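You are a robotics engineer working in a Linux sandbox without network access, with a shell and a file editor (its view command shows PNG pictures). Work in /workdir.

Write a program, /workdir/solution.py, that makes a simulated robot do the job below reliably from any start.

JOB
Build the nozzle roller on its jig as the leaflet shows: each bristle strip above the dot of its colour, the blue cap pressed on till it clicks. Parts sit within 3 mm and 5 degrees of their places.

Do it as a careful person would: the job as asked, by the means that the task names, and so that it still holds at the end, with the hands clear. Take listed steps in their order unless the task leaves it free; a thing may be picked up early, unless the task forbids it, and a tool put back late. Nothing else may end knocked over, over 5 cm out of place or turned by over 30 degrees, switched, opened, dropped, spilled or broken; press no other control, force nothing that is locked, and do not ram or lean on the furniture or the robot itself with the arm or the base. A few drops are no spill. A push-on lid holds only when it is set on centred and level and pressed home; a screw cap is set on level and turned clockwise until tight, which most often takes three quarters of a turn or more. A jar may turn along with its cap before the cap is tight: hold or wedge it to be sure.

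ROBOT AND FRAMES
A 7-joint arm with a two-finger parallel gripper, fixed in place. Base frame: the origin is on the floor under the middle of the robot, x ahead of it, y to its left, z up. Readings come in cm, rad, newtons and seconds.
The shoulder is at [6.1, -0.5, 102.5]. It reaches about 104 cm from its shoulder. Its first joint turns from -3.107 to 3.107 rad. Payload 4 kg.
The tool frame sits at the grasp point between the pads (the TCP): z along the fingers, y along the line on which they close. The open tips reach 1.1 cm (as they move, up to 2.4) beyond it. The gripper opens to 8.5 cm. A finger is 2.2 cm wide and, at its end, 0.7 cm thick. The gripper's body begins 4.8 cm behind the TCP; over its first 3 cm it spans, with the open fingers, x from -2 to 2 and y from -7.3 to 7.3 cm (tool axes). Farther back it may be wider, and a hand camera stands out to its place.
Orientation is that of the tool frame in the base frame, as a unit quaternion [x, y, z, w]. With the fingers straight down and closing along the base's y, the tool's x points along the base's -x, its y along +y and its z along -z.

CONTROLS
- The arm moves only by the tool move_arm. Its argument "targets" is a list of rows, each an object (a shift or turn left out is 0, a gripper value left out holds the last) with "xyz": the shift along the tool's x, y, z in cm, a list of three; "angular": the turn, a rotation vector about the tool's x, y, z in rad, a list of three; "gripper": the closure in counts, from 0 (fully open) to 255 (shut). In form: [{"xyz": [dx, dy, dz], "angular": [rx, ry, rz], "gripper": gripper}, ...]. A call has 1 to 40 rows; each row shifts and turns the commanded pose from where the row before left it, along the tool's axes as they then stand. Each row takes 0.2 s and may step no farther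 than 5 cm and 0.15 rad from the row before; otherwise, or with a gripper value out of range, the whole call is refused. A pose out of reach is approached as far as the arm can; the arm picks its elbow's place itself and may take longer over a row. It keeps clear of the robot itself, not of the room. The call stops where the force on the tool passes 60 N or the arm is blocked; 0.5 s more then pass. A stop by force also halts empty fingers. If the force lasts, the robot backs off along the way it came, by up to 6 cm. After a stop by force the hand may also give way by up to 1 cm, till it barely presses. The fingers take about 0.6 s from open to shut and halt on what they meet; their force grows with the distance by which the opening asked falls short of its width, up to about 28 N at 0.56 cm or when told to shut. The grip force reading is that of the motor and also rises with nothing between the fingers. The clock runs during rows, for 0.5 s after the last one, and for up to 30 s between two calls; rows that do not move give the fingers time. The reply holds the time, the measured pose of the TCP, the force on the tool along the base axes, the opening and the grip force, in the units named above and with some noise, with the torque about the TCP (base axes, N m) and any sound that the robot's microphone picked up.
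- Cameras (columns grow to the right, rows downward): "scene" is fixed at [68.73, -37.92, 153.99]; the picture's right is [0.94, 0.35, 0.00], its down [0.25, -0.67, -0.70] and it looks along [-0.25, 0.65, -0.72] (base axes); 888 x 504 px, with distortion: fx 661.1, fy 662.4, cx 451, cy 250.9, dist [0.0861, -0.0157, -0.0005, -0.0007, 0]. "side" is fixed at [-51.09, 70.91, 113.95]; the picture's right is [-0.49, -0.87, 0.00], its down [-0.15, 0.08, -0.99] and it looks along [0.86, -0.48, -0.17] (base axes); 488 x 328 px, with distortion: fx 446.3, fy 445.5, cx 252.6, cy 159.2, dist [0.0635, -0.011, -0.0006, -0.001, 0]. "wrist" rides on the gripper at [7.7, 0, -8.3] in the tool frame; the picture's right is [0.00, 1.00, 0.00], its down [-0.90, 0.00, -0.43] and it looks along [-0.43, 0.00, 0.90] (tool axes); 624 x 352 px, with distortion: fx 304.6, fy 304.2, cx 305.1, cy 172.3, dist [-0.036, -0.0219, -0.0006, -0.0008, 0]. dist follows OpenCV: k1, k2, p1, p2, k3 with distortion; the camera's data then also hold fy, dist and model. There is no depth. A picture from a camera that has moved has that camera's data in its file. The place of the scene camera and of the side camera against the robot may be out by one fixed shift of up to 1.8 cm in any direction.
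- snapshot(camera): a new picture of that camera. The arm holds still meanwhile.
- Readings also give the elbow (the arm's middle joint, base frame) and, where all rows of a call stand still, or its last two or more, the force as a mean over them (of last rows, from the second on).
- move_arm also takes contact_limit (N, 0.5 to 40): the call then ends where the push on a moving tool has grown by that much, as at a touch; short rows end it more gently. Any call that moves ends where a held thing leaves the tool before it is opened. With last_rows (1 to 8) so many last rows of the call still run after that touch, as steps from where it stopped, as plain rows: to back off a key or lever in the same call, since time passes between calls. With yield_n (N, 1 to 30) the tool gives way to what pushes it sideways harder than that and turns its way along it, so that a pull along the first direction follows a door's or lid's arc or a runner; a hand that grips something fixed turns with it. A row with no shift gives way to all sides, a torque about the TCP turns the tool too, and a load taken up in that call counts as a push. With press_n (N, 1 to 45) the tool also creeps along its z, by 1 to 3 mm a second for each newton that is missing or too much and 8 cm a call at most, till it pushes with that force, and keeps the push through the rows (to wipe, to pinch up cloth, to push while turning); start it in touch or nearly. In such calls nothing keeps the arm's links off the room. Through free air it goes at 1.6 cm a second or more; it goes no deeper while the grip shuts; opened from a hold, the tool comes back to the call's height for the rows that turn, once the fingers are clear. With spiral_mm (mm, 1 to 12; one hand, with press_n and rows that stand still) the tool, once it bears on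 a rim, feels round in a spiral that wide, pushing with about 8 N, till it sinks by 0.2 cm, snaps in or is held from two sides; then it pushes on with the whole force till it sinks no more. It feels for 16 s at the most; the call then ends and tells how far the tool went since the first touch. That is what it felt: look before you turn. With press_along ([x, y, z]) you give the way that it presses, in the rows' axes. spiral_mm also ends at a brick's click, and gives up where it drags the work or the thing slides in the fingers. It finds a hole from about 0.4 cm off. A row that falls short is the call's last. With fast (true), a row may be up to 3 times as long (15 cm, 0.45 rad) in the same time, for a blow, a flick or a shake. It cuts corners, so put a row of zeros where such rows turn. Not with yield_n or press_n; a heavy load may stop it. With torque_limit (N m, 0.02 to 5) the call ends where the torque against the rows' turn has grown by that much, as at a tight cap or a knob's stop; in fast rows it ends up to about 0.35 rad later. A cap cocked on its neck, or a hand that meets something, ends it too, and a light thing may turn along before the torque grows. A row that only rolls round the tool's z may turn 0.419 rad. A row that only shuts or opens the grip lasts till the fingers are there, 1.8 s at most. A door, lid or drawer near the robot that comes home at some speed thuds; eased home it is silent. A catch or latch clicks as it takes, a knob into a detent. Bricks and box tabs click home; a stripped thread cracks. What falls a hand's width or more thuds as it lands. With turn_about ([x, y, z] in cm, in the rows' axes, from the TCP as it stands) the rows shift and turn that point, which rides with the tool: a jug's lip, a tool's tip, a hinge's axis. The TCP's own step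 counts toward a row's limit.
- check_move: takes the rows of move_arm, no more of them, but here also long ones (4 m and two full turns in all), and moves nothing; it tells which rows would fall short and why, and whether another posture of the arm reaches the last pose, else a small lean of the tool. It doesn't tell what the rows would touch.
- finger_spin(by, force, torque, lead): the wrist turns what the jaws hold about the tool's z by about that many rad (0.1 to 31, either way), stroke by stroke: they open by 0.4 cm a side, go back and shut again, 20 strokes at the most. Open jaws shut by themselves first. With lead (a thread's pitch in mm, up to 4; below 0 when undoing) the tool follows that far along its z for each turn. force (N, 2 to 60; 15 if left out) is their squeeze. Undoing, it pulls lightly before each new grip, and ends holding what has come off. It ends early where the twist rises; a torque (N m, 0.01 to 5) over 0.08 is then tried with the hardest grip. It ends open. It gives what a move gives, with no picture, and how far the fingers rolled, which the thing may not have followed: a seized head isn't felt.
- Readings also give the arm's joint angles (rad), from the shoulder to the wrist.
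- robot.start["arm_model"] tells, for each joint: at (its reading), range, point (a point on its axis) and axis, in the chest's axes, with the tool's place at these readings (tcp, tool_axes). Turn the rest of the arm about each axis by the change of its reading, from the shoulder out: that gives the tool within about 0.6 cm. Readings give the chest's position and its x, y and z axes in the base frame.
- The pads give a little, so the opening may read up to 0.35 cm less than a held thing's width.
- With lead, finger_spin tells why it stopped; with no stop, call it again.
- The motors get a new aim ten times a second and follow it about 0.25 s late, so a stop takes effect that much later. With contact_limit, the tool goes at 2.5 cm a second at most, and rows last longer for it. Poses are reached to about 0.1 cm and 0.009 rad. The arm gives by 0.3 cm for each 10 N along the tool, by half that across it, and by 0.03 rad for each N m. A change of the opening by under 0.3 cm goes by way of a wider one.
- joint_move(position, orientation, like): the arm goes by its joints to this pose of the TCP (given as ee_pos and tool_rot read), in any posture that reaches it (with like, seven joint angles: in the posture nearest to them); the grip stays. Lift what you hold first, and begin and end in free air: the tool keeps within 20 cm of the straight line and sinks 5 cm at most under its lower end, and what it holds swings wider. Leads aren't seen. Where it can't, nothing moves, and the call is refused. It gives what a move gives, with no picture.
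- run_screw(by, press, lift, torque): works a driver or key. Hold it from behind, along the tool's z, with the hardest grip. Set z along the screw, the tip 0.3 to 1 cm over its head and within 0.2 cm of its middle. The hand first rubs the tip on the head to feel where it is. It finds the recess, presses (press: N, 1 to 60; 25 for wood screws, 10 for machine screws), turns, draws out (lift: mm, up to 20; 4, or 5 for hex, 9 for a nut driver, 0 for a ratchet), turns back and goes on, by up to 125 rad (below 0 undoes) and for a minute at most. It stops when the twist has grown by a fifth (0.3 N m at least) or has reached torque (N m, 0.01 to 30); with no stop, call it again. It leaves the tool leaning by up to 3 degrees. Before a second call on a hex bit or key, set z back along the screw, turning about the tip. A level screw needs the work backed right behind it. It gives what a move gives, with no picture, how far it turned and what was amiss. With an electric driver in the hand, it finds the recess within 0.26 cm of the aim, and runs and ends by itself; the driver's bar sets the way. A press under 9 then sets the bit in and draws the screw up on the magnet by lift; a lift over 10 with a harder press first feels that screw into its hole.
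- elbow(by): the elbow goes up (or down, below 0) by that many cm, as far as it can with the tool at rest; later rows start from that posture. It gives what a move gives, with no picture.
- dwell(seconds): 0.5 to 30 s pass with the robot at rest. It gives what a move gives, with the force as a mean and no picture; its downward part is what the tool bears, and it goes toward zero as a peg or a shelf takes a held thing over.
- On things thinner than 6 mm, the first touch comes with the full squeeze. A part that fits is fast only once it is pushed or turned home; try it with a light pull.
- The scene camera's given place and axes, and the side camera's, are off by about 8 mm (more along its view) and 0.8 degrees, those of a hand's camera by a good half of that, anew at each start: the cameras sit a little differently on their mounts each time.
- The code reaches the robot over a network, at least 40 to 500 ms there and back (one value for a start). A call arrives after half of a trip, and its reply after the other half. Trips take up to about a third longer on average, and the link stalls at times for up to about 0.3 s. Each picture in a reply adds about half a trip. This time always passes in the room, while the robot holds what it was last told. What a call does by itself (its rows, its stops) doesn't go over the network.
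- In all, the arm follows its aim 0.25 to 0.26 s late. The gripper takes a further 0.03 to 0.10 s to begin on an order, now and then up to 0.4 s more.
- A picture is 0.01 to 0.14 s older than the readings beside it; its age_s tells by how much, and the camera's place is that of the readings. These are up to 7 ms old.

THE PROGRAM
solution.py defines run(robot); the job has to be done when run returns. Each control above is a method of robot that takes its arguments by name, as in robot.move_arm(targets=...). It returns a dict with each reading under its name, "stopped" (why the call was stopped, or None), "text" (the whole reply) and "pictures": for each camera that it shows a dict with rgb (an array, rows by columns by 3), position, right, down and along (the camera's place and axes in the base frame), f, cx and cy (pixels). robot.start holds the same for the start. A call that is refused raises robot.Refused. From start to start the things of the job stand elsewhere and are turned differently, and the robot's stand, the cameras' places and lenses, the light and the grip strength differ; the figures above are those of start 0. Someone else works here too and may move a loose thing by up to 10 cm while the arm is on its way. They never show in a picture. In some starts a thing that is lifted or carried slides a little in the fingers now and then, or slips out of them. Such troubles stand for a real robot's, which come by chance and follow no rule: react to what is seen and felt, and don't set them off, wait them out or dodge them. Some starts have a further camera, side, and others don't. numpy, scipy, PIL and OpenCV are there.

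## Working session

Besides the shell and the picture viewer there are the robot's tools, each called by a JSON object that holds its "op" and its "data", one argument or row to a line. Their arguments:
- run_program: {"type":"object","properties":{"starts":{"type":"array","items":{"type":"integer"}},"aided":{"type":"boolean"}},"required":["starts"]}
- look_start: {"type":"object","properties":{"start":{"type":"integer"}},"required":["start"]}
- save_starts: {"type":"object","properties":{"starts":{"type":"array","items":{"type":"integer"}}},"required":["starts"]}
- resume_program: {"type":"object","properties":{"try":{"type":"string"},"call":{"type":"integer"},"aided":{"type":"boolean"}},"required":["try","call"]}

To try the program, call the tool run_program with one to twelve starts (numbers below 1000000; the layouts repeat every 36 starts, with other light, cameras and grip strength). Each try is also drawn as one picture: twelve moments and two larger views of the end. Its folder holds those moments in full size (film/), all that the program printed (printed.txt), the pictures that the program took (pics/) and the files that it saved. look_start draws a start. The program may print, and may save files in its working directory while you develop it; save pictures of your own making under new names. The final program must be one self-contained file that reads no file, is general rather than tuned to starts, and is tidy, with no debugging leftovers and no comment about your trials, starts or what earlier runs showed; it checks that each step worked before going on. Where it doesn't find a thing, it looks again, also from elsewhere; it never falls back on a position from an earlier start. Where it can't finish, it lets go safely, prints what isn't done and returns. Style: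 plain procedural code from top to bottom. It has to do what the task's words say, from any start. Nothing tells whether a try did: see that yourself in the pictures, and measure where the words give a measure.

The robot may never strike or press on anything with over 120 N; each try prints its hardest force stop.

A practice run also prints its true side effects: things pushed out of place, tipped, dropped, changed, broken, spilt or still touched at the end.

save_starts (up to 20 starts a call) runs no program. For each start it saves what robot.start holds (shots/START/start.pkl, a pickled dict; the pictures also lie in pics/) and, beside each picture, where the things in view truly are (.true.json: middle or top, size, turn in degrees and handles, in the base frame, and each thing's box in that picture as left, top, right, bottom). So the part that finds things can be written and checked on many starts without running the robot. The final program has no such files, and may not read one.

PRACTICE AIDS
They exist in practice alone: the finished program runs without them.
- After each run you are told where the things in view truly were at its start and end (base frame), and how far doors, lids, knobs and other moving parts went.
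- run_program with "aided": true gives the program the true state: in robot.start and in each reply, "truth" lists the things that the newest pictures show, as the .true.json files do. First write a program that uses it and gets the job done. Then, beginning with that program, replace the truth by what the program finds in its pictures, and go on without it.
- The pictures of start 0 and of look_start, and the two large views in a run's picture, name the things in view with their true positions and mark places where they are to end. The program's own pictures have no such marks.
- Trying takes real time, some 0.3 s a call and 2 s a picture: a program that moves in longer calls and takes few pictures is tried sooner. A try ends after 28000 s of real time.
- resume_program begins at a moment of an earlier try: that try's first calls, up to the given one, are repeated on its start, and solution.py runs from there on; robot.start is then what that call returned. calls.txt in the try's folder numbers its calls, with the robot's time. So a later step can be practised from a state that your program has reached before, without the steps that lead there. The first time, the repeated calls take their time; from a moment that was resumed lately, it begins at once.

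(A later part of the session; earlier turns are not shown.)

```bash
cd /workdir && cat src/35_fit.py src/40_room.py src/50_move.py
```

```text
def overlays(cam, points, pose, changes):
    """The pixels of the points for each of these changes to their pose."""
    return project(cam, placed(np.einsum("cij,nj->cni", turn(changes[:, 3:]), points) + changes[:, None, :3], pose))


def edge_sides(cam, outline, pose, changes):
    """The colours just to either side of the outline for each of these changes to its pose."""
    points, tangents = outline
    normals = image_normals(cam, placed(points, pose), tangents @ pose[1].T)[2]
    pixels, smooth = overlays(cam, points, pose, changes), cv2.GaussianBlur(cam["rgb"], (0, 0), 0.6)
    return [sample(smooth, pixels + side * normals) for side in (-1.4, 1.4)]


def fit_outline(cam, outline, start, spread, reaches=(3.5, 2.0, 1.5)):
    """Pulls the outline from the start pose onto the picture's edges; spread tells how free each way is.

    Returns the pose and the share of the outline that lies on edges.
    """
    points, tangents = outline
    change = np.zeros(6)
    for reach in reaches:
        pose = moved(start, change)
        edges, normals, contrast = nearest_edges(cam, placed(points, pose), tangents @ pose[1].T, reach)
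        good = contrast > 9

        def misfit(change):
            across = np.sum((project(cam, placed(points, moved(start, change))) - edges) * normals, 1)[good]
            return np.concatenate([0.5 * np.sign(across) * np.sqrt(np.log1p((across / 0.5) ** 2)), 0.6 * change / spread])

        fit = least_squares(misfit, change, x_scale=spread)
        change = fit.x
    return moved(start, change), np.sum(np.abs(fit.fun[:-6]) < 0.55) / len(points)


# ---------------------------------------------------------------- room for the hand

def on_bench(points):
    """From the jig's frame (origin on the bench under the core, y toward the rack) to the base frame."""
    return np.asarray(points, float) @ job["axes"].T + job["origin"]


def in_jig(points):
    return (points - job["origin"]) @ job["axes"]


def block(middle, top, half=(0.0, 0.0), radius=0.0, slope=0.0, skew=0.0):
    """An obstacle in the jig's frame: a rectangle with a rounded margin, sheared along x with height and with y."""
    return {"middle": np.array([middle[0], middle[1], 0.0]), "half": np.array(half, float), "radius": radius,
            "top": top, "shear": np.array([[1, 0, 0], [skew, 1, 0], [slope, 0, 1]])}


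def block_corners(thing):
    corners = lattice((-1, 1), (-1, 1), (0, 1)) * [*thing["half"], thing["top"]]
    return on_bench((corners[:, None] + circle(thing["radius"], 0, 12)[0]).reshape(-1, 3) @ thing["shear"] + thing["middle"])


def fingertip(opening):
    """How far the fingertips reach beyond the TCP."""
    return 2.42 - 5.715 * (1 - np.sqrt(1 - ((opening / 2 - 0.52) / 5.715) ** 2))


def box_points(low, high, spacing=1.0):
    counts = np.maximum(np.ceil((np.array(high) - low) / spacing).astype(int) + 1, 2)
    points = lattice(*[np.linspace(a, b, n) for a, b, n in zip(low, high, counts)])
    return points[np.any(np.isclose(points, low) | np.isclose(points, high), 1)]


def finger_pieces(opening):
    """Point sets, in the tool frame, of the convex pieces of both fingers."""
    tip, inner = fingertip(opening), opening / 2
    pieces = [box_points([-1.1, inner, tip - 0.7], [1.1, inner + 0.75, tip]),
              box_points([-1.1, inner, tip - 3.8], [1.1, inner + 1.4, tip - 0.7]),
              box_points([-1.6, inner, tip - 5.5], [1.6, inner + 3.0, tip - 3.8]),
              box_points([-2.0, inner, tip - 7.0], [2.0, min(inner + 4.6, 7.4), tip - 5.5], 1.5)]
    return pieces + [piece * [1, -1, 1] for piece in pieces]


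def hand_points(opening):
    span = 6.3 + 0.13 * opening
    body = [box_points([-2.0, -span, -9.5], [2.0, span, fingertip(opening) - 7.0], 1.6),
            box_points([-5.6, -2.0, -12.0], [-3.2, 2.0, -8.2], 1.5),
            box_points([3.6, -1.7, -12.5], [9.8, 1.7, -8.2], 1.5),
            box_points([3.0, -4.7, -16.6], [7.9, 4.7, -13.7], 1.7)]
    wrist = [circle(3.9 if back < 21 else 5.0, -back, 16)[0] for back in (10, 12, 14, 17, 20, 24, 28, 32)]
    return np.vstack(finger_pieces(opening) + body + wrist)


def gap(pose, body, without=(), bench=True):
    """Least distance between the body's points (tool frame) at this pose and the known obstacles."""
    points = in_jig(placed(body, pose))
    least = points[:, 2].min() if bench else np.inf
    for name, thing in job["blocks"].items():
        if name not in without:
            flat = np.abs((points - thing["middle"]) @ np.linalg.inv(thing["shear"]))[:, :2] - thing["half"]
            beside = np.hypot(*np.maximum(flat, 0).T) + np.minimum(flat.max(1), 0) - thing["radius"]
            above = points[:, 2] - thing["top"]
            apart = np.hypot(np.maximum(beside, 0), np.maximum(above, 0)) + np.minimum(np.maximum(beside, above), 0)
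            least = min(least, apart.min())
    return least


def measure_arm(start):
    model = start["arm_model"]
    joints = np.array(model["point"], float)
    job["shoulder"] = np.append(joints[0, :2], joints[1, 2]) + start["chest position"]
    job["links"] = [np.linalg.norm(a - b) for a, b in
                    ((joints[1], joints[3]), (joints[3], joints[5]), (joints[5], model["tcp"]))]
    job["wrist bend"] = model["range"][5][1]


def spare_reach(pose):
    """How far the pose lies inside the arm's comfortable reach, with the elbow up."""
    upper, fore, hand = job["links"]
    stretch = pose[0] - hand * pose[1][:, 2] - job["shoulder"]
    length = np.linalg.norm(stretch)
    dip = np.arccos(np.clip((length ** 2 + fore ** 2 - upper ** 2) / (2 * length * fore), -1, 1))
    slope = np.arcsin(stretch[2] / length) - dip
    forearm = np.cos(slope) * toward(bearing_of(stretch)) + np.sin(slope) * UP
    bend = np.arccos(np.clip(forearm @ pose[1][:, 2], -1, 1))
    return min(upper + fore - 1.2 - length, length - 28, 30 * (job["wrist bend"] - 0.06 - bend))


def azimuth(position):
    return bearing_of(position - job["shoulder"])


def wrist_roll(pose):
    """The last joint's angle at this pose with the elbow straight up."""
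    return wrap(bearing_of(pose[1][:, 1]) + np.pi / 2 - azimuth(pose[0]))


# ---------------------------------------------------------------- moving

def send(rows, **options):
    """Runs the rows and tells whether they ran to their end."""
    for first in range(0, len(rows), 40):
        job["reply"] = job["robot"].move_arm(targets=rows[first:first + 40], **options)
        job["heard"] += " " + str(job["reply"].get("heard", ""))
        if job["reply"]["stopped"]:
            return False
    return True


def tool_pose():
    return np.array(job["reply"]["ee_pos"], float), Rotation.from_quat(job["reply"]["tool_rot"]).as_matrix()


def opening():
    return float(np.clip(job["reply"]["grip_width"], 0, 8.5))


def set_opening(width):
    send([{"gripper": int(np.clip(round(255 - 30 * width), 0, 255))}, {}])


def poses_between(start, goal, step, swing=0.0):
    """Poses after start up to goal; swing is the part of the turn that goes about the vertical."""
    rest = turn_of(start[1].T @ turn(-swing * UP) @ goal[1])
    count = np.ceil(max(np.linalg.norm(goal[0] - start[0]) / step, (abs(swing) + np.linalg.norm(rest)) / 0.13, 1))
    return [(start[0] + share * (goal[0] - start[0]), turn(share * swing * UP) @ start[1] @ turn(share * rest))
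            for share in np.arange(1, count + 1) / count]


def rows_along(poses):
    rows = []
    for before, after in zip([tool_pose()] + poses, poses):
        for a, b in itertools.pairwise([before] + poses_between(before, after, 4.5)):
            rows.append({"xyz": (a[1].T @ (b[0] - a[0])).tolist(), "angular": turn_of(a[1].T @ b[1]).tolist()})
    return rows


def shift(by, step=3.0, rest=0, **options):
    """Moves straight by this vector of the base frame without turning."""
    count = int(np.ceil(max(np.linalg.norm(by) / step, 1)))
    return send([{"xyz": (tool_pose()[1].T @ by / count).tolist()}] * count + [{}] * rest, **options)


def within_reach(pose):
    position = pose[0]
    for _ in range(40):
        if spare_reach((position, pose[1])) > -0.4:
            break
        position = position - 0.5 * toward(azimuth(position))
    return position, pose[1]


def route(goal, body):
    """The lowest clear way to the goal: up, across and down, never turning the last joint through its stop."""
    start = tool_pose()
    roll = job["reply"]["joint angles"][6]
    roll += wrap(wrist_roll(start) - roll)
    swing = wrist_roll(goal) - roll + wrap(azimuth(goal[0]) - azimuth(start[0]))
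    margins = min(gap(start, body) - 0.2, 1.8), 1.8, min(gap(goal, body) - 0.2, 1.8)
    best = -np.inf, None
    for height in (0, 8, 14, 19, 23, 26, 29, 32, 35, 39, 44):
        level = job["origin"][2] + height
        above = [(pose[0] + max(level - pose[0][2], 0) * UP, pose[1]) for pose in (start, goal)]
        legs = [poses_between(start, above[0], 2.0) if level > start[0][2] else [],
                poses_between(above[0], above[1], 2.5, swing),
                poses_between(above[1], goal, 2.0) if level > goal[0][2] else []]
        legs = [[within_reach(pose) for pose in leg] for leg in legs]
        near = np.linalg.norm(goal[0] - start[0]) < 8 and abs(swing) < 0.3
        wanted = [min(margins)] * 3 if near else margins
        spare = min(gap(pose, body) - margin for leg, margin in zip(legs, wanted) for pose in leg)
        if spare > best[0]:
            best = spare, sum(legs, [])
        if spare >= 0:
            break
    need(best[0] > -1.4, "there is no clear way for the hand")
    return best[1]


def travel(goal, carried=np.zeros((0, 3))):
    """Goes to the pose by a clear way and comes to rest; tells whether it got there."""
    body = np.vstack([hand_points(opening()), carried])
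    for _ in range(4):
        ran = send(rows_along(route(goal, body)) + [{}] * 3)
        if len(carried) and opening() < 0.2:
            return False
        position, axes = tool_pose()
        if ran and np.linalg.norm(position - goal[0]) < 0.4 and np.linalg.norm(turn_of(axes.T @ goal[1])) < 0.02:
            return True
    return False


def where(point):
    """The place of this point of the tool frame."""
    return placed(point, tool_pose())


def lower(point, height, step, limit):
    """Lowers this point of the tool frame to the height; tells whether it got there without a touch."""
    drop = where(point)[2] - height
    return drop <= 0 or shift(-drop * UP, step, contact_limit=limit)


def home_in(point, target, steps, limit):
    """Steps this point down onto the target, averaging out the arm's jitter; tells whether nothing was touched."""
    for done in range(steps):
        shares = np.array([1 / (done + 1), 1 / (done + 1), 1 / (steps - done)])
        if not shift((target - where(point)) * shares, 0.3, rest=1, contact_limit=limit):
            return False
    return True


def slide_down(point, height, step):
    """Slides a guided part down to this height, easing whatever pushes it sideways."""
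    for limit in (6, 9, 12):
        lower(point, height - 0.4, step, limit)
        note("slid", where(point)[2] - height, job["reply"]["ft_force"], opening())
        if where(point)[2] < height + 0.3 or opening() < 0.2:
            return
        shift(0.03 * np.array(job["reply"]["ft_force"]) * [1, 1, 0] + 0.1 * UP, rest=1)


def rise_to(height):
    """Goes straight up until the TCP is this high over the bench."""
    for _ in range(3):
        short = job["origin"][2] + height - where(ORIGIN)[2]
        if short > 0.3:
            shift(short * UP, 1.5, rest=2)


def heading_now():
    return bearing_of(tool_pose()[1][:, 1]) - np.pi / 2


def feel_top(place, heading, width=0.0):
    """Lowers the fingertips, this far apart, onto the place; returns how far above it they touch (-1 for no touch)."""
    tip = fingertip(width) * UP
    rise_to(in_jig(place)[2] + tip[2] + 2)
    set_opening(width)
    need(travel((place + tip + 2 * UP, hand_down(heading))), "the hand did not get to the jig")
    if lower(tip, place[2] + 0.6, 0.3, 5) and home_in(tip, place + 0.4 * UP, 1, 4) and lower(tip, place[2] - 0.6, 0.1, 3):
        return -1.0
    note("felt", where(tip) - place, job["reply"]["ft_force"])
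    return where(tip)[2] - place[2]


def raw_picture():
    cam = camera_of(job["robot"].snapshot(camera="wrist")["pictures"]["wrist"])
    if "balance" not in job:
        job["balance"] = colour_balance(cam["rgb"])
    position, axes = tool_pose()
    fingers = sum(outline_mask(cam, piece @ axes.T + position) for piece in finger_pieces(opening()))
    return dict(cam, rgb=cam["rgb"] * job["balance"], pose=(position, axes),
                free=cv2.dilate(fingers, np.ones((15, 15), np.uint8)) == 0)


def picture():
    return remounted(raw_picture(), job["mount"])


def view_pose(target, distance, axes):
    """The pose with these tool axes at which the camera looks at the target from this far."""
    along = np.array([-np.sin(CAMERA_TIP), 0, np.cos(CAMERA_TIP)])
    return target - axes @ (CAMERA_PLACE + distance * along), axes


def go_look(target, distance, heading, pitch):
    """Takes the camera to the possible view of the target that is nearest to the one asked for."""
    body = hand_points(opening())
    changes = lattice(np.radians(np.arange(-180, 180, 15)), np.radians(np.arange(-30, 21, 5)), (0, 4, 8, 14))
    tries = 0
    for aside, steeper, farther in sorted(changes, key=lambda c: abs(c[0]) + 2.5 * abs(c[1]) + 0.06 * c[2]):
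        pose = view_pose(target, distance + farther, hand_down(heading + aside, np.pi / 2 - CAMERA_TIP - pitch - steeper))
        if spare_reach(pose) > 0.5 and abs(wrist_roll(pose)) < 2.8 and gap(pose, body) > 2.5:
            tries += 1
            if travel(pose) or tries == 3:
                return
    need(False, "there is no view that the arm can take")
```

```bash
cd /workdir && cat src/60_survey.py src/70_strips.py
```

```text
# ---------------------------------------------------------------- finding the jig and its surroundings

def core_guesses(cam):
    """(score, place) of the purple patches that look like the core standing on its dark plate."""
    labels, patches = blobs(cv2.blur(colour_map(cam, "purple"), (3, 3)), 25)
    light = cam["rgb"].mean(2)
    guesses = []
    for _, middle, _ in sorted(patches, key=lambda patch: -patch[2])[:12]:
        place = point_at_height(cam, middle, BENCH_HEIGHT + (CORE_FOOT + CORE_TOP) / 2) * [1, 1, 0] + BENCH_HEIGHT * UP
        if np.linalg.norm(place - job["shoulder"]) < 105:
            body = outline_mask(cam, place + np.vstack([circle(CORE_RADIUS, z, 12)[0] for z in (CORE_FOOT, CORE_TOP)]))
            purple = np.isin(labels, np.setdiff1d(labels[body > 0], [0]))
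            match = np.sum(purple & (body > 0)) / max(np.sum(purple | (body > 0)), 1)
            plate = sample(light, project(cam, place + circle(4.2, PLATE_TOP, 24)[0]))
            guesses.append((match * np.mean(plate < 0.55 * np.percentile(light, 75)), place))
    return [guess for guess in guesses if guess[0] > 0.2]


def take_ready_pose(direction):
    """Brings the hand high over the floor in this direction, with the elbow up and the joints mid-range."""
    side = np.sign(job["reply"]["joint angles"][6]) or 1.0
    pose = job["shoulder"] + 34 * toward(direction) + 11 * UP, hand_down(direction + np.pi + 2.2 * side, 0.15)
    try:
        job["reply"] = job["robot"].joint_move(
            position=pose[0].tolist(), orientation=Rotation.from_matrix(pose[1]).as_quat().tolist(),
            like=[float(direction), 0.1, 0.0, 1.5, 0.0, 1.4, float(2.2 * side)])
        send([{}] * 2)
    except job["robot"].Refused:
        travel(pose)


def dot_patches(cam, colour, height):
    """(pixel, place) of the patches of this colour that have a dot's size and a dark surround."""
    light = cam["rgb"].mean(2)
    found = []
    for _, middle, area in blobs(colour_map(cam, colour), 20)[1]:
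        place = point_at_height(cam, middle, height)
        whole = cv2.contourArea(project(cam, place + circle(DOT_RADIUS, 0, 24)[0]).astype(np.float32))
        surround = np.median(sample(light, project(cam, place + circle(1.25, 0, 16)[0])))
        if 0.5 * whole < area < 2.1 * whole and surround < 0.6 * np.percentile(light, 75):
            found.append((middle, place))
    return found


def jig_from_dots(cam, near):
    """Middle of the jig's plate and the direction of its yellow dots, or None."""
    dots = {colour: [place for _, place in dot_patches(cam, colour, BENCH_HEIGHT + PLATE_TOP)
                     if np.linalg.norm(place - near) < 16] for colour in ("yellow", "green")}
    for colour, other, quarter in (("yellow", "green", 0), ("green", "yellow", np.pi / 2)):
        for a, b in itertools.combinations(dots[colour], 2):
            middle, across = (a + b) / 2, np.cross(UP, b - a) / 2
            third = any(np.linalg.norm(place - middle - side * across) < 0.8 for place in dots[other] for side in (-1, 1))
            if third and abs(np.linalg.norm(b - a) - 2 * DOT_CIRCLE) < 0.9:
                return middle - PLATE_TOP * UP, bearing_of(b - a) + quarter
    return None


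def spot_jig(cams):
    """Looks from above at each likely core in these pictures until the jig's dots show."""
    guesses = sorted((guess for cam in cams for guess in core_guesses(cam)), key=lambda guess: -guess[0])
    for _, place in guesses[:4]:
        job.update(origin=place, axes=np.eye(3), blocks={"all": block((0, 0), LEAFLET_TOP - 1, radius=60)})
        take_ready_pose(azimuth(place))
        for aside in (0.6, -0.6):
            go_look(place, 47, azimuth(place) - aside * np.sign(job["reply"]["joint angles"][6]), np.radians(72))
            cam = raw_picture()
            found = jig_from_dots(cam, place)
            if found:
                job.update(origin=found[0], axes=turn((found[1] - np.pi / 2) * UP))
                return cam
    return None


def find_jig():
    job.update(origin=BENCH_HEIGHT * UP, axes=np.eye(3), blocks={})
    fixed = [name for name in job["robot"].start["pictures"] if name != "wrist"]

    def balanced(shot):
        cam = camera_of(shot)
        return dict(cam, rgb=cam["rgb"] * colour_balance(cam["rgb"]))

    cam = spot_jig([balanced(shot) for shot in job["robot"].start["pictures"].values()])
    for direction in (0.0, 0.9, -0.9, 1.8, -1.8):
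        if cam is None:
            take_ready_pose(direction)
            cam = spot_jig([balanced(job["robot"].snapshot(camera=name)["pictures"][name]) for name in fixed + ["wrist"]])
    need(cam is not None, "the jig was not found")
    return cam


def jig_outline():
    """Edge points and tangents of the dots and of the core's top, in the jig's frame."""
    dot = circle(DOT_RADIUS, PLATE_TOP, 16)
    arc = np.radians(np.linspace(16, 74, 8))
    quarter = [(dot[0] + [DOT_CIRCLE, 0, 0], dot[1]),
               (CORE_RADIUS * toward(arc) + CORE_TOP * UP, toward(arc + np.pi / 2)),
               segment((SLOT_FLOOR, -0.3, CORE_TOP), (SLOT_FLOOR, 0.3, CORE_TOP), 4)]
    for side in (-1, 1):
        quarter.append(segment((1.06, side * SLOT_HALF, CORE_TOP), (1.16, side * SLOT_HALF, CORE_TOP), 2))
        quarter.append(segment((1.45, side * NECK_HALF, CORE_TOP), (1.6, side * NECK_HALF, CORE_TOP), 2))
    points, tangents = joined(quarter)
    return joined([(points @ turn(k * np.pi / 2 * UP).T, tangents @ turn(k * np.pi / 2 * UP).T) for k in range(4)])


def fit_jig(cams, height, doubt):
    """Fits the jig's pose and the camera's mount to the pictures and to a bench height; tells whether they agree."""
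    values = np.concatenate([job["mount"], job["origin"], [bearing_of(job["axes"][:, 0])]])

    def in_base(points, values):
        return points @ turn(values[9] * UP).T + values[6:9]

    def mount_misfit(values):
        return 0.2 * np.append(values[:6] / [0.4, 0.4, 0.4, 0.008, 0.008, 0.008], np.full(20, (values[8] - height) / doubt))

    matches = []
    for cam in cams:
        for k, colour in enumerate(("green", "yellow") * 2):
            dot = DOT_CIRCLE * toward(k * np.pi / 2) + PLATE_TOP * UP
            matches += [(cam, dot, pixel) for pixel, place in dot_patches(cam, colour, values[8] + PLATE_TOP)
                        if np.linalg.norm(place - in_base(dot, values)) < 2.8]
    if len(matches) < 8:
        return False
    values = least_squares(lambda v: np.concatenate(
        [project(remounted(cam, v), in_base(dot, v)) - pixel for cam, dot, pixel in matches] + [2 * mount_misfit(v)]),
        values, loss="soft_l1", f_scale=0.5).x

    points, tangents = jig_outline()
    low, rim = points[:, 2] < CORE_FOOT, np.isclose(np.hypot(*points[:, :2].T), CORE_RADIUS)
    core = np.vstack([circle(CORE_RADIUS + 0.3, z, 20)[0] for z in (PLATE_TOP, CORE_TOP)])
    shaft = np.vstack([circle(SHAFT_RADIUS + 0.15, z, 12)[0] for z in (CORE_TOP, SHAFT_TOP)])
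    for reach in (3.5, 2.0, 1.5):
        seen = []
        for raw in cams:
            cam, world = remounted(raw, values), in_base(points, values)
            edges, normals, contrast = nearest_edges(cam, world, tangents @ turn(values[9] * UP).T, reach)
            pixels = project(cam, world)
            hidden = np.where(low, sample(outline_mask(cam, in_base(core, values)), pixels),
                              sample(outline_mask(cam, in_base(shaft, values)), pixels))
            facing = np.sum((world - values[6:9])[:, :2] * (cam["position"] - world)[:, :2], 1) > 0
            good = (contrast > 15) & (hidden < 0.1) & ~(rim & facing) & (sample(cam["free"], pixels) > 0.9)
            seen.append((raw, points[good], edges[good], normals[good]))
        fit = least_squares(lambda v: np.concatenate(
            [np.sum((project(remounted(raw, v), in_base(model, v)) - edges) * normals, 1)
             for raw, model, edges, normals in seen] + [mount_misfit(v)]), values, loss="cauchy", f_scale=0.3)
        values = fit.x
    note("jig", len(fit.fun), np.median(np.abs(fit.fun)), values)
    if len(fit.fun) < 250 or np.median(np.abs(fit.fun)) > 0.45:
        return False
    job.update(mount=values[:6], origin=values[6:9], axes=turn(values[9] * UP))
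    return True


def calibrate(first):
    """Walks the camera round the core and returns its pictures once jig and mount are fitted."""
    job["blocks"] = {"core": block((0, 0), SHAFT_TOP, radius=2.5), "near": block((0, 0), RACK_STRIP_TOP + 2, radius=40)}
    top = job["origin"] + CORE_TOP * UP
    direction = azimuth(top)
    cams = [first]
    rolls = -np.sign(job["reply"]["joint angles"][6]) * np.array([-2.5, -1.7, -0.8, 0.0, 0.8, 1.7, 2.5])
    for distance in (19, 22):
        for roll in rolls:
            lean = 0.3 if abs(roll) > 2 else 0.18
            pose = view_pose(top, distance, turn(-lean * toward(direction + np.pi / 2)) @ hand_down(direction + np.pi + roll))
            if spare_reach(pose) > 0 and travel(pose):
                cams.append(raw_picture())
        if fit_jig(cams, BENCH_HEIGHT, 10):
            higher = feel_top(job["origin"] + SHAFT_TOP * UP, heading_now())
            rise_to(SHAFT_TOP + 8)
            if higher > -1 and fit_jig(cams, job["origin"][2] + higher, 0.03):
                return [remounted(cam, job["mount"]) for cam in cams]
        rolls = rolls[::-1]
    need(False, "the jig could not be measured")


def overview(camera_at):
    """A picture of the bench from high over this place in the jig's frame."""
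    place = on_bench([*camera_at, 0])
    side = np.sign(job["reply"]["joint angles"][6])
    set_opening(8.5)
    go_look(place + 8 * toward(azimuth(place)), 44, azimuth(place) - 0.5 * side, np.radians(78))
    return picture()


def standing_strips(cams, colour):
    """Places (jig frame) of the upright strips of this colour away from the core, the clearest first."""
    steps = np.arange(-30, 30, 0.25)
    cells = lattice(steps, steps, [0])
    total, views = np.zeros(len(cells)), np.zeros(len(cells))
    for cam in cams:
        weights, clear = colour_map(cam, colour), unhidden(cam, ["core"])
        for height in np.linspace(RACK_TOP + 1.5, RACK_STRIP_TOP - 0.5, 5):
            pixels = project(cam, on_bench(cells + height * UP))
            visible = sample(clear, pixels) > 0.9
            total += visible * sample(weights, pixels)
            views += visible
    score = ndimage.gaussian_filter((total / np.maximum(views, 10)).reshape(len(steps), -1), 0.7).ravel()
    score[np.linalg.norm(cells, axis=1) < 7] = 0
    found = []
    while score.max() > 0.55:
        close = np.linalg.norm(cells - cells[np.argmax(score)], axis=1) < 2.6
        weights = close * np.maximum(score - 0.8 * score.max(), 0)
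        found.append(weights @ cells / weights.sum())
        note("strip", colour, score.max(), found[-1])
        score[close] = 0
    return found


def leaflet_blur(cams, mark, skew):
    """How much the pictures disagree about the print on a leaflet that passes through the mark at this skew."""
    sheet = lattice([0], np.arange(-9, 30, 0.25), np.arange(-3.5, 8, 0.25)) @ block(mark, 0, slope=LEAFLET_SLOPE, skew=skew)["shear"]
    prints, weights = [], []
    for cam in cams:
        pixels, light = project(cam, on_bench(mark + sheet)), np.log(cam["rgb"].mean(2) + 5)
        prints.append(sample(light - cv2.GaussianBlur(light, (0, 0), 6), pixels))
        weights.append(sample(unhidden(cam, ["core", "shaft"]), pixels))
    prints = np.clip(prints, -0.3, 0.3) * weights
    return -np.sum(prints.sum(0) ** 2 - np.sum(prints ** 2, 0))


def find_leaflet(cams):
    """Finds the leaflet by its top view: a blue middle in a red ring on a dark square."""
    slant = unit(np.array([LEAFLET_SLOPE, 0, 1]))
    plane = np.array([slant, [0, 1, 0], [0, 0, 0]]) @ job["axes"].T
    corners = lattice((-2.3, -1.8, 1.8, 2.3), (-2.3, -1.8, 1.8, 2.3), [0]) @ plane
    margin = lattice((-2, 0, 2), (-5, 5), [0]) @ plane
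    found = []
    for cam in cams:
        light, red = cam["rgb"].mean(2), cam["rgb"][..., 0] - cam["rgb"][..., 1]
        for _, middle, area in blobs(colour_map(cam, "blue"), 12)[1]:
            place = point_at_height(cam, middle, job["origin"][2] + LEAFLET_MARK[2])
            whole = cv2.contourArea(project(cam, place + circle(0.85, 0, 24)[0] @ plane).astype(np.float32))
            dark, white = (np.median(sample(light, project(cam, place + points))) for points in (corners, margin))
            ring = np.median(sample(red, project(cam, place + circle(1.05, 0, 16)[0] @ plane)))
            if 0.4 * whole < area < 1.6 * whole and 0 < dark < 0.45 * white and ring > 5:
                found.append(in_jig(place))
    if found:
        mark = np.median(found, 0)
        skew = min(np.arange(-0.15, 0.151, 0.01), key=lambda skew: leaflet_blur(cams, mark, skew))
        x, y = mark[0] - skew * LEAFLET_MARK[1], mark[1] - LEAFLET_MARK[1]
        x -= LEAFLET_MARK[0]
        note("leaflet at", x, y, np.degrees(-skew))
        job["blocks"]["leaflet"] = block((x + 6, y), LEAFLET_TOP, (6, LEAFLET_HALF), 0, LEAFLET_SLOPE, skew)
        job["blocks"]["wall"] = block((x + LEAFLET_FOOT + 31, y), 150, (30, 100))
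    return bool(found)


def find_tray(cams):
    steps = np.arange(-45, 45, 0.5)
    cells = lattice(steps, steps, [2.4])
    red = np.max([sample(colour_map(cam, "red"), project(cam, on_bench(cells))) for cam in cams], 0)
    labels, patches = blobs(red.reshape(len(steps), -1), 400)
    for label, _, _ in patches:
        inside = cells[ndimage.binary_opening(labels == label, np.ones((11, 11))).ravel(), :2]
        if len(inside):
            low, high = inside.min(0), inside.max(0)
            job["blocks"]["tray"] = block((low + high) / 2, 2.5, (high - low) / 2 + 0.2)
            note("tray", low, high)


def over_bench(cams, cells):
    """Which of these cells (jig frame) lie inside the bench's front edge and its near end."""
    across, along = np.arange(-40, 11, 0.5), np.arange(-40, 30, 0.5)
    plan = lattice(across, along, [0])
    beside = np.abs(np.abs(plan).max(1) - PLATE_HALF - 3) < 2
    shades = np.log1p([sample(cam["rgb"] * cam["free"][..., None], project(cam, on_bench(plan))) for cam in cams])
    known = shades[beside & (shades.min(2) > 0)]
    if len(known) < 50:
        return np.ones(cells.shape[:-1], bool)
    off = shades - np.median(known, 0)
    plain = np.any((np.abs(off.mean(2) - 0.15) < 0.45) & (np.ptp(off, axis=2) < 0.09), 0)
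    labels = ndimage.label(ndimage.binary_opening(plain.reshape(len(across), -1), np.ones((3, 3))))[0].ravel()
    corner = plan[beside | np.isin(labels, np.setdiff1d(labels[beside], [0])), :2].min(0)
    note("bench", corner)
    return np.all(cells[..., :2] > corner + 0.5, -1)


def survey(cams):
    """Finds the strips, the rack, the leaflet, the tray and the round parts."""
    job["blocks"].update(core=block((0, 0), CORE_TOP, radius=CORE_RADIUS), plate=block((0, 0), PLATE_TOP, [PLATE_HALF] * 2),
                         shaft=block((0, 0), SHAFT_TOP, radius=SHAFT_RADIUS))
    job["dots"] = {"green": bearing_of(job["axes"][:, 0]), "yellow": bearing_of(job["axes"][:, 1])}
    for camera_at in (None, (-14, 12), (-14, -12), (0, 0), (-20, 0)):
        if camera_at is not None:
            cams.append(overview(camera_at))
        strips = {colour: standing_strips(cams, colour)[:2] for colour in ("yellow", "green")}
        places = strips["yellow"] + strips["green"]
        if len(places) == 4:
            quarters = turn(np.round(bearing_of(np.mean(places, 0)) / (np.pi / 2) - 1) * np.pi / 2 * UP)
            job["axes"] = job["axes"] @ quarters
            strips = {colour: [place @ quarters for place in found] for colour, found in strips.items()}
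            if find_leaflet(cams):
                break
    places = strips["yellow"] + strips["green"]
    need(len(places) == 4, "the four bristle strips were not found")
    need("leaflet" in job["blocks"], "the leaflet was not found")
    job["strips"] = [(colour, place) for colour in ("yellow", "green") for place in sorted(strips[colour], key=lambda p: p[0])]
    job["blocks"]["rack"] = block(np.mean(places, 0), RACK_TOP, np.ptp(places, axis=0)[:2] / 2 + 2.7)
    for index, (_, place) in enumerate(job["strips"]):
        job["blocks"][f"strip {index}"] = block(place, RACK_STRIP_TOP, (FOOT_HALF, STRIP_DEPTH / 2), 0.1)
    job["blocks"]["beyond"] = block((0, NEXT_STATION + 30), LEAFLET_TOP, (60, 30))
    del job["blocks"]["near"]
    find_tray([overview((-8, 15))])


# ---------------------------------------------------------------- the bristle strips
# A strip's frame lies in the middle of the lower edge of its foot's back, x toward the bristles, z up.

def strip_outline(lowest):
    """The edges that show from above and behind, down to this height on the strip: those across it, and the others."""
    top = STRIP_LENGTH
    across = [segment((0, -0.2, top), (0, 0.2, top), 6)]
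    if lowest == 0:
        across.append(segment((0, -0.2, 0), (0, 0.2, 0), 6))
    others = []
    for side in (-1, 1):
        across.append(segment((FOOT_THICK, side * 0.29, top), (FOOT_THICK, side * 0.33, top), 3))
        others.append(segment((0, side * FOOT_HALF, lowest + 0.9), (0, side * FOOT_HALF, top - 0.2), 14))
        others.append(segment((0.05, side * FOOT_HALF, top), (0.12, side * FOOT_HALF, top), 2))
        others.append(segment((0.4, side * WEB_HALF, top), (0.95, side * WEB_HALF, top), 4))
    return joined(across), joined(others)


def strip_grip(lean):
    """The tool's pose in the strip's frame: near the top, the pads on the bristles alone, so that they pass the core."""
    return np.array([STRIP_DEPTH + max(-2.4 * np.sin(lean), 0), 0, STRIP_LENGTH - 0.6]), hand_down(0.0, lean)


def match_strip(cam, colour, lowest, expected, changes, spread):
    """Finds the strip by its colour among the changes to the expected pose, then by its edges; None if it is not there."""
    top = STRIP_LENGTH
    on, off = [], []
    for side in (-1, 1):
        on += [segment((0, side * 0.25, lowest + 0.5), (0, side * 0.25, top - 0.5), 8),
               segment((-0.3, side * 0.32, top), (0.2, side * 0.32, top), 8)]
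        off += [segment((0, side * 0.6, lowest + 0.5), (0, side * 0.6, top - 0.5), 8),
                segment((0.26, side * 0.36, top), (0.76, side * 0.36, top), 8)]
    if lowest == 0:
        on.append(segment((0, 0, 0.1), (0, 0, 3), 12))
        off.append(segment((0, 0, -3), (0, 0, -0.1), 12))
    strength = colour_map(cam, colour) * np.sqrt(np.ptp(cam["rgb"], axis=2) / 100)
    pinch = chained(expected, (STRIP_PINCH, np.eye(3)))
    on, off = (sample(strength, overlays(cam, joined(pieces)[0] - STRIP_PINCH, pinch, changes)).mean(1) for pieces in (on, off))
    across, others = [(points - STRIP_PINCH, tangents) for points, tangents in strip_outline(lowest)]
    inner, outer = edge_sides(cam, across, pinch, changes)
    best = np.argmax(on - off + 0.6 * np.tanh(np.linalg.norm(inner - outer, axis=2) / 15).mean(1))
    found, share = fit_outline(cam, joined([across, others]), moved(pinch, changes[best]), np.array(spread), (2.0, 1.5, 1.5))
    note("strip fit", lowest, on[best], off[best], share, chained(inverse(pinch), found)[0], turn_of(expected[1].T @ found[1]))
    return chained(found, (-STRIP_PINCH, np.eye(3))) if share > 0.4 and on[best] > 2 * off[best] + 0.1 else None


def strip_in_rack(colour, expected):
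    changes = lattice(np.arange(-1.2, 1.21, 0.06), np.arange(-0.9, 0.91, 0.06), [0], [0], [0], [0])
    found = match_strip(picture(), colour, RACK_TOP, expected, changes, [0.2, 0.2, 0.02, 0.01, 0.003, 0.01])
    return found and (placed(STRIP_PINCH, found) - expected[1] @ STRIP_PINCH, expected[1])


def strip_in_hand(colour, held):
    """The strip's pose in the tool frame as the camera sees it, or None."""
    cam = picture()
    changes = lattice([0], [0], np.arange(-2.4, 1.21, 0.08), [0], np.arange(-0.36, 0.361, 0.008), [0])
    found = match_strip(cam, colour, 0, chained(cam["pose"], held), changes, [0.04, 0.15, 0.4, 0.015, 0.03, 0.004])
    return found and chained(inverse(cam["pose"]), found)


def take_strip(index, slot):
    """Draws the strip out of the rack; returns its pose in the tool frame, or None."""
    colour, place = job["strips"][index]
    strip = on_bench(place + [0, 1.0, RACK_STRIP_TOP - STRIP_LENGTH]), job["axes"] @ turn(-np.pi / 2 * UP)
    stops = strip, raised(strip, 6), raised(slot, 1), raised(slot, -STRIP_LENGTH)
    grip = strip_grip(max(np.radians(np.arange(-12, 16, 3)), key=lambda lean: -2 * abs(lean) + min(
        1.0, *[spare_reach(chained(stop, strip_grip(lean))) for stop in stops])))
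    note("take", index, colour, turn_of(grip[1] @ hand_down(0.0).T), [round(spare_reach(chained(stop, grip)), 1) for stop in stops])
    set_opening(2.4)
    need(travel(raised(chained(strip, grip), 3.6)), "the hand did not get to the rack")
    strip = strip_in_rack(colour, strip)
    if strip is None:
        return None
    goal = chained(strip, grip)[0]
    shift(goal + 3.4 * UP - where(ORIGIN))
    if home_in(ORIGIN, goal, 2, 4):
        send([{"gripper": 255}, {}, {}])
    note("gripped", opening(), job["reply"]["ft_force"], where(ORIGIN) - goal)
    if not 0.25 < opening() < 0.65:
        set_opening(2.4)
        shift(4 * UP, 1.0)
        return None
    held = chained(inverse(tool_pose()), strip)[0] * [1, 0, 1], inverse(grip)[1]
    job["blocks"].pop(f"strip {index}", None)
    shift((RACK_TOP + 1.5) * UP, 1.0)
    return held


def start_strip(colour, held, slot):
    """Brings the strip's lower end into the slot; returns its pose in the tool frame, or None if it is gone."""
    body = box_points([0, -FOOT_HALF, 0], [STRIP_DEPTH, FOOT_HALF, STRIP_LENGTH])
    beside = moved(slot, np.array([1.3, 0, 1.0, 0, 0, 0]))
    for aim in ((0, 0), (0, 0), (0.08, 0), (-0.08, 0), (0, 0.08), (0, -0.08), (0.16, 0), (-0.16, 0)):
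        for _ in range(3):
            travel(chained(beside, inverse(held)), placed(body, held))
            held = strip_in_hand(colour, held) if opening() > 0.2 else None
            if held is None:
                return None
            if np.linalg.norm(turn_of(chained(tool_pose(), held)[1].T @ slot[1])) < 0.013:
                break
        target = placed(np.array([*aim, 0]), slot)
        shift(target + UP - where(held[0]), 0.7, rest=1)
        if home_in(held[0], target + 0.2 * UP, 3, 3):
            lower(held[0], target[2] - 1.3, 0.15, 3)
        if 0.3 < target[2] - where(held[0])[2] < 1.0:
            lower(held[0], target[2] - 1.3, 0.15, 4)
        depth = target[2] - where(held[0])[2]
        note("depth", depth, slot[1].T @ (where(held[0]) - target), slot[1].T @ job["reply"]["ft_force"])
        if depth > 1.0:
            return held
        held = held[0] + tool_pose()[1].T @ (depth * UP), held[1]
        shift((1.0 + max(depth, 0)) * UP, 0.5)
    need(False, f"a {colour} strip does not go into its slot")


def fit_strip(index, colour):
    """Brings this strip into a slot over a dot of its colour; tells whether it is felt to be seated."""
    direction = job["dots"][colour] + np.pi * (index % 2)
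    slot = job["origin"] + STRIP_RADIUS * toward(direction) + CORE_TOP * UP, turn(direction * UP)
    held = take_strip(index, slot)
    if held is None:
        return False
    held = start_strip(colour, held, slot)
    if held:
        slide_down(held[0], job["origin"][2] + CORE_FOOT, 0.4)
    set_opening(2.4)
    top = placed(np.array([STRIP_DEPTH - 0.1, 0, CORE_FOOT + STRIP_LENGTH - CORE_TOP]), slot)
    proud = feel_top(top, direction)
    need(proud < 0.25, f"a {colour} strip is stuck above its seat")
    if proud < -0.25:
        note("! strip lost")
        return False
    middle = in_jig(placed(np.array([STRIP_DEPTH / 2, 0, 0]), slot))
    job["blocks"][f"strip {index}"] = block(middle, CORE_TOP, radius=STRIP_DEPTH / 2)
    return True


def fit_strips():
    for index, (colour, _) in enumerate(job["strips"]):
        done = any(fit_strip(index, colour) for _ in range(4))
        if not done: [overview(at) for at in ((-8, -10), (-8, 14), (4, 5))]
        need(done, f"a {colour} strip could not be fitted")
```

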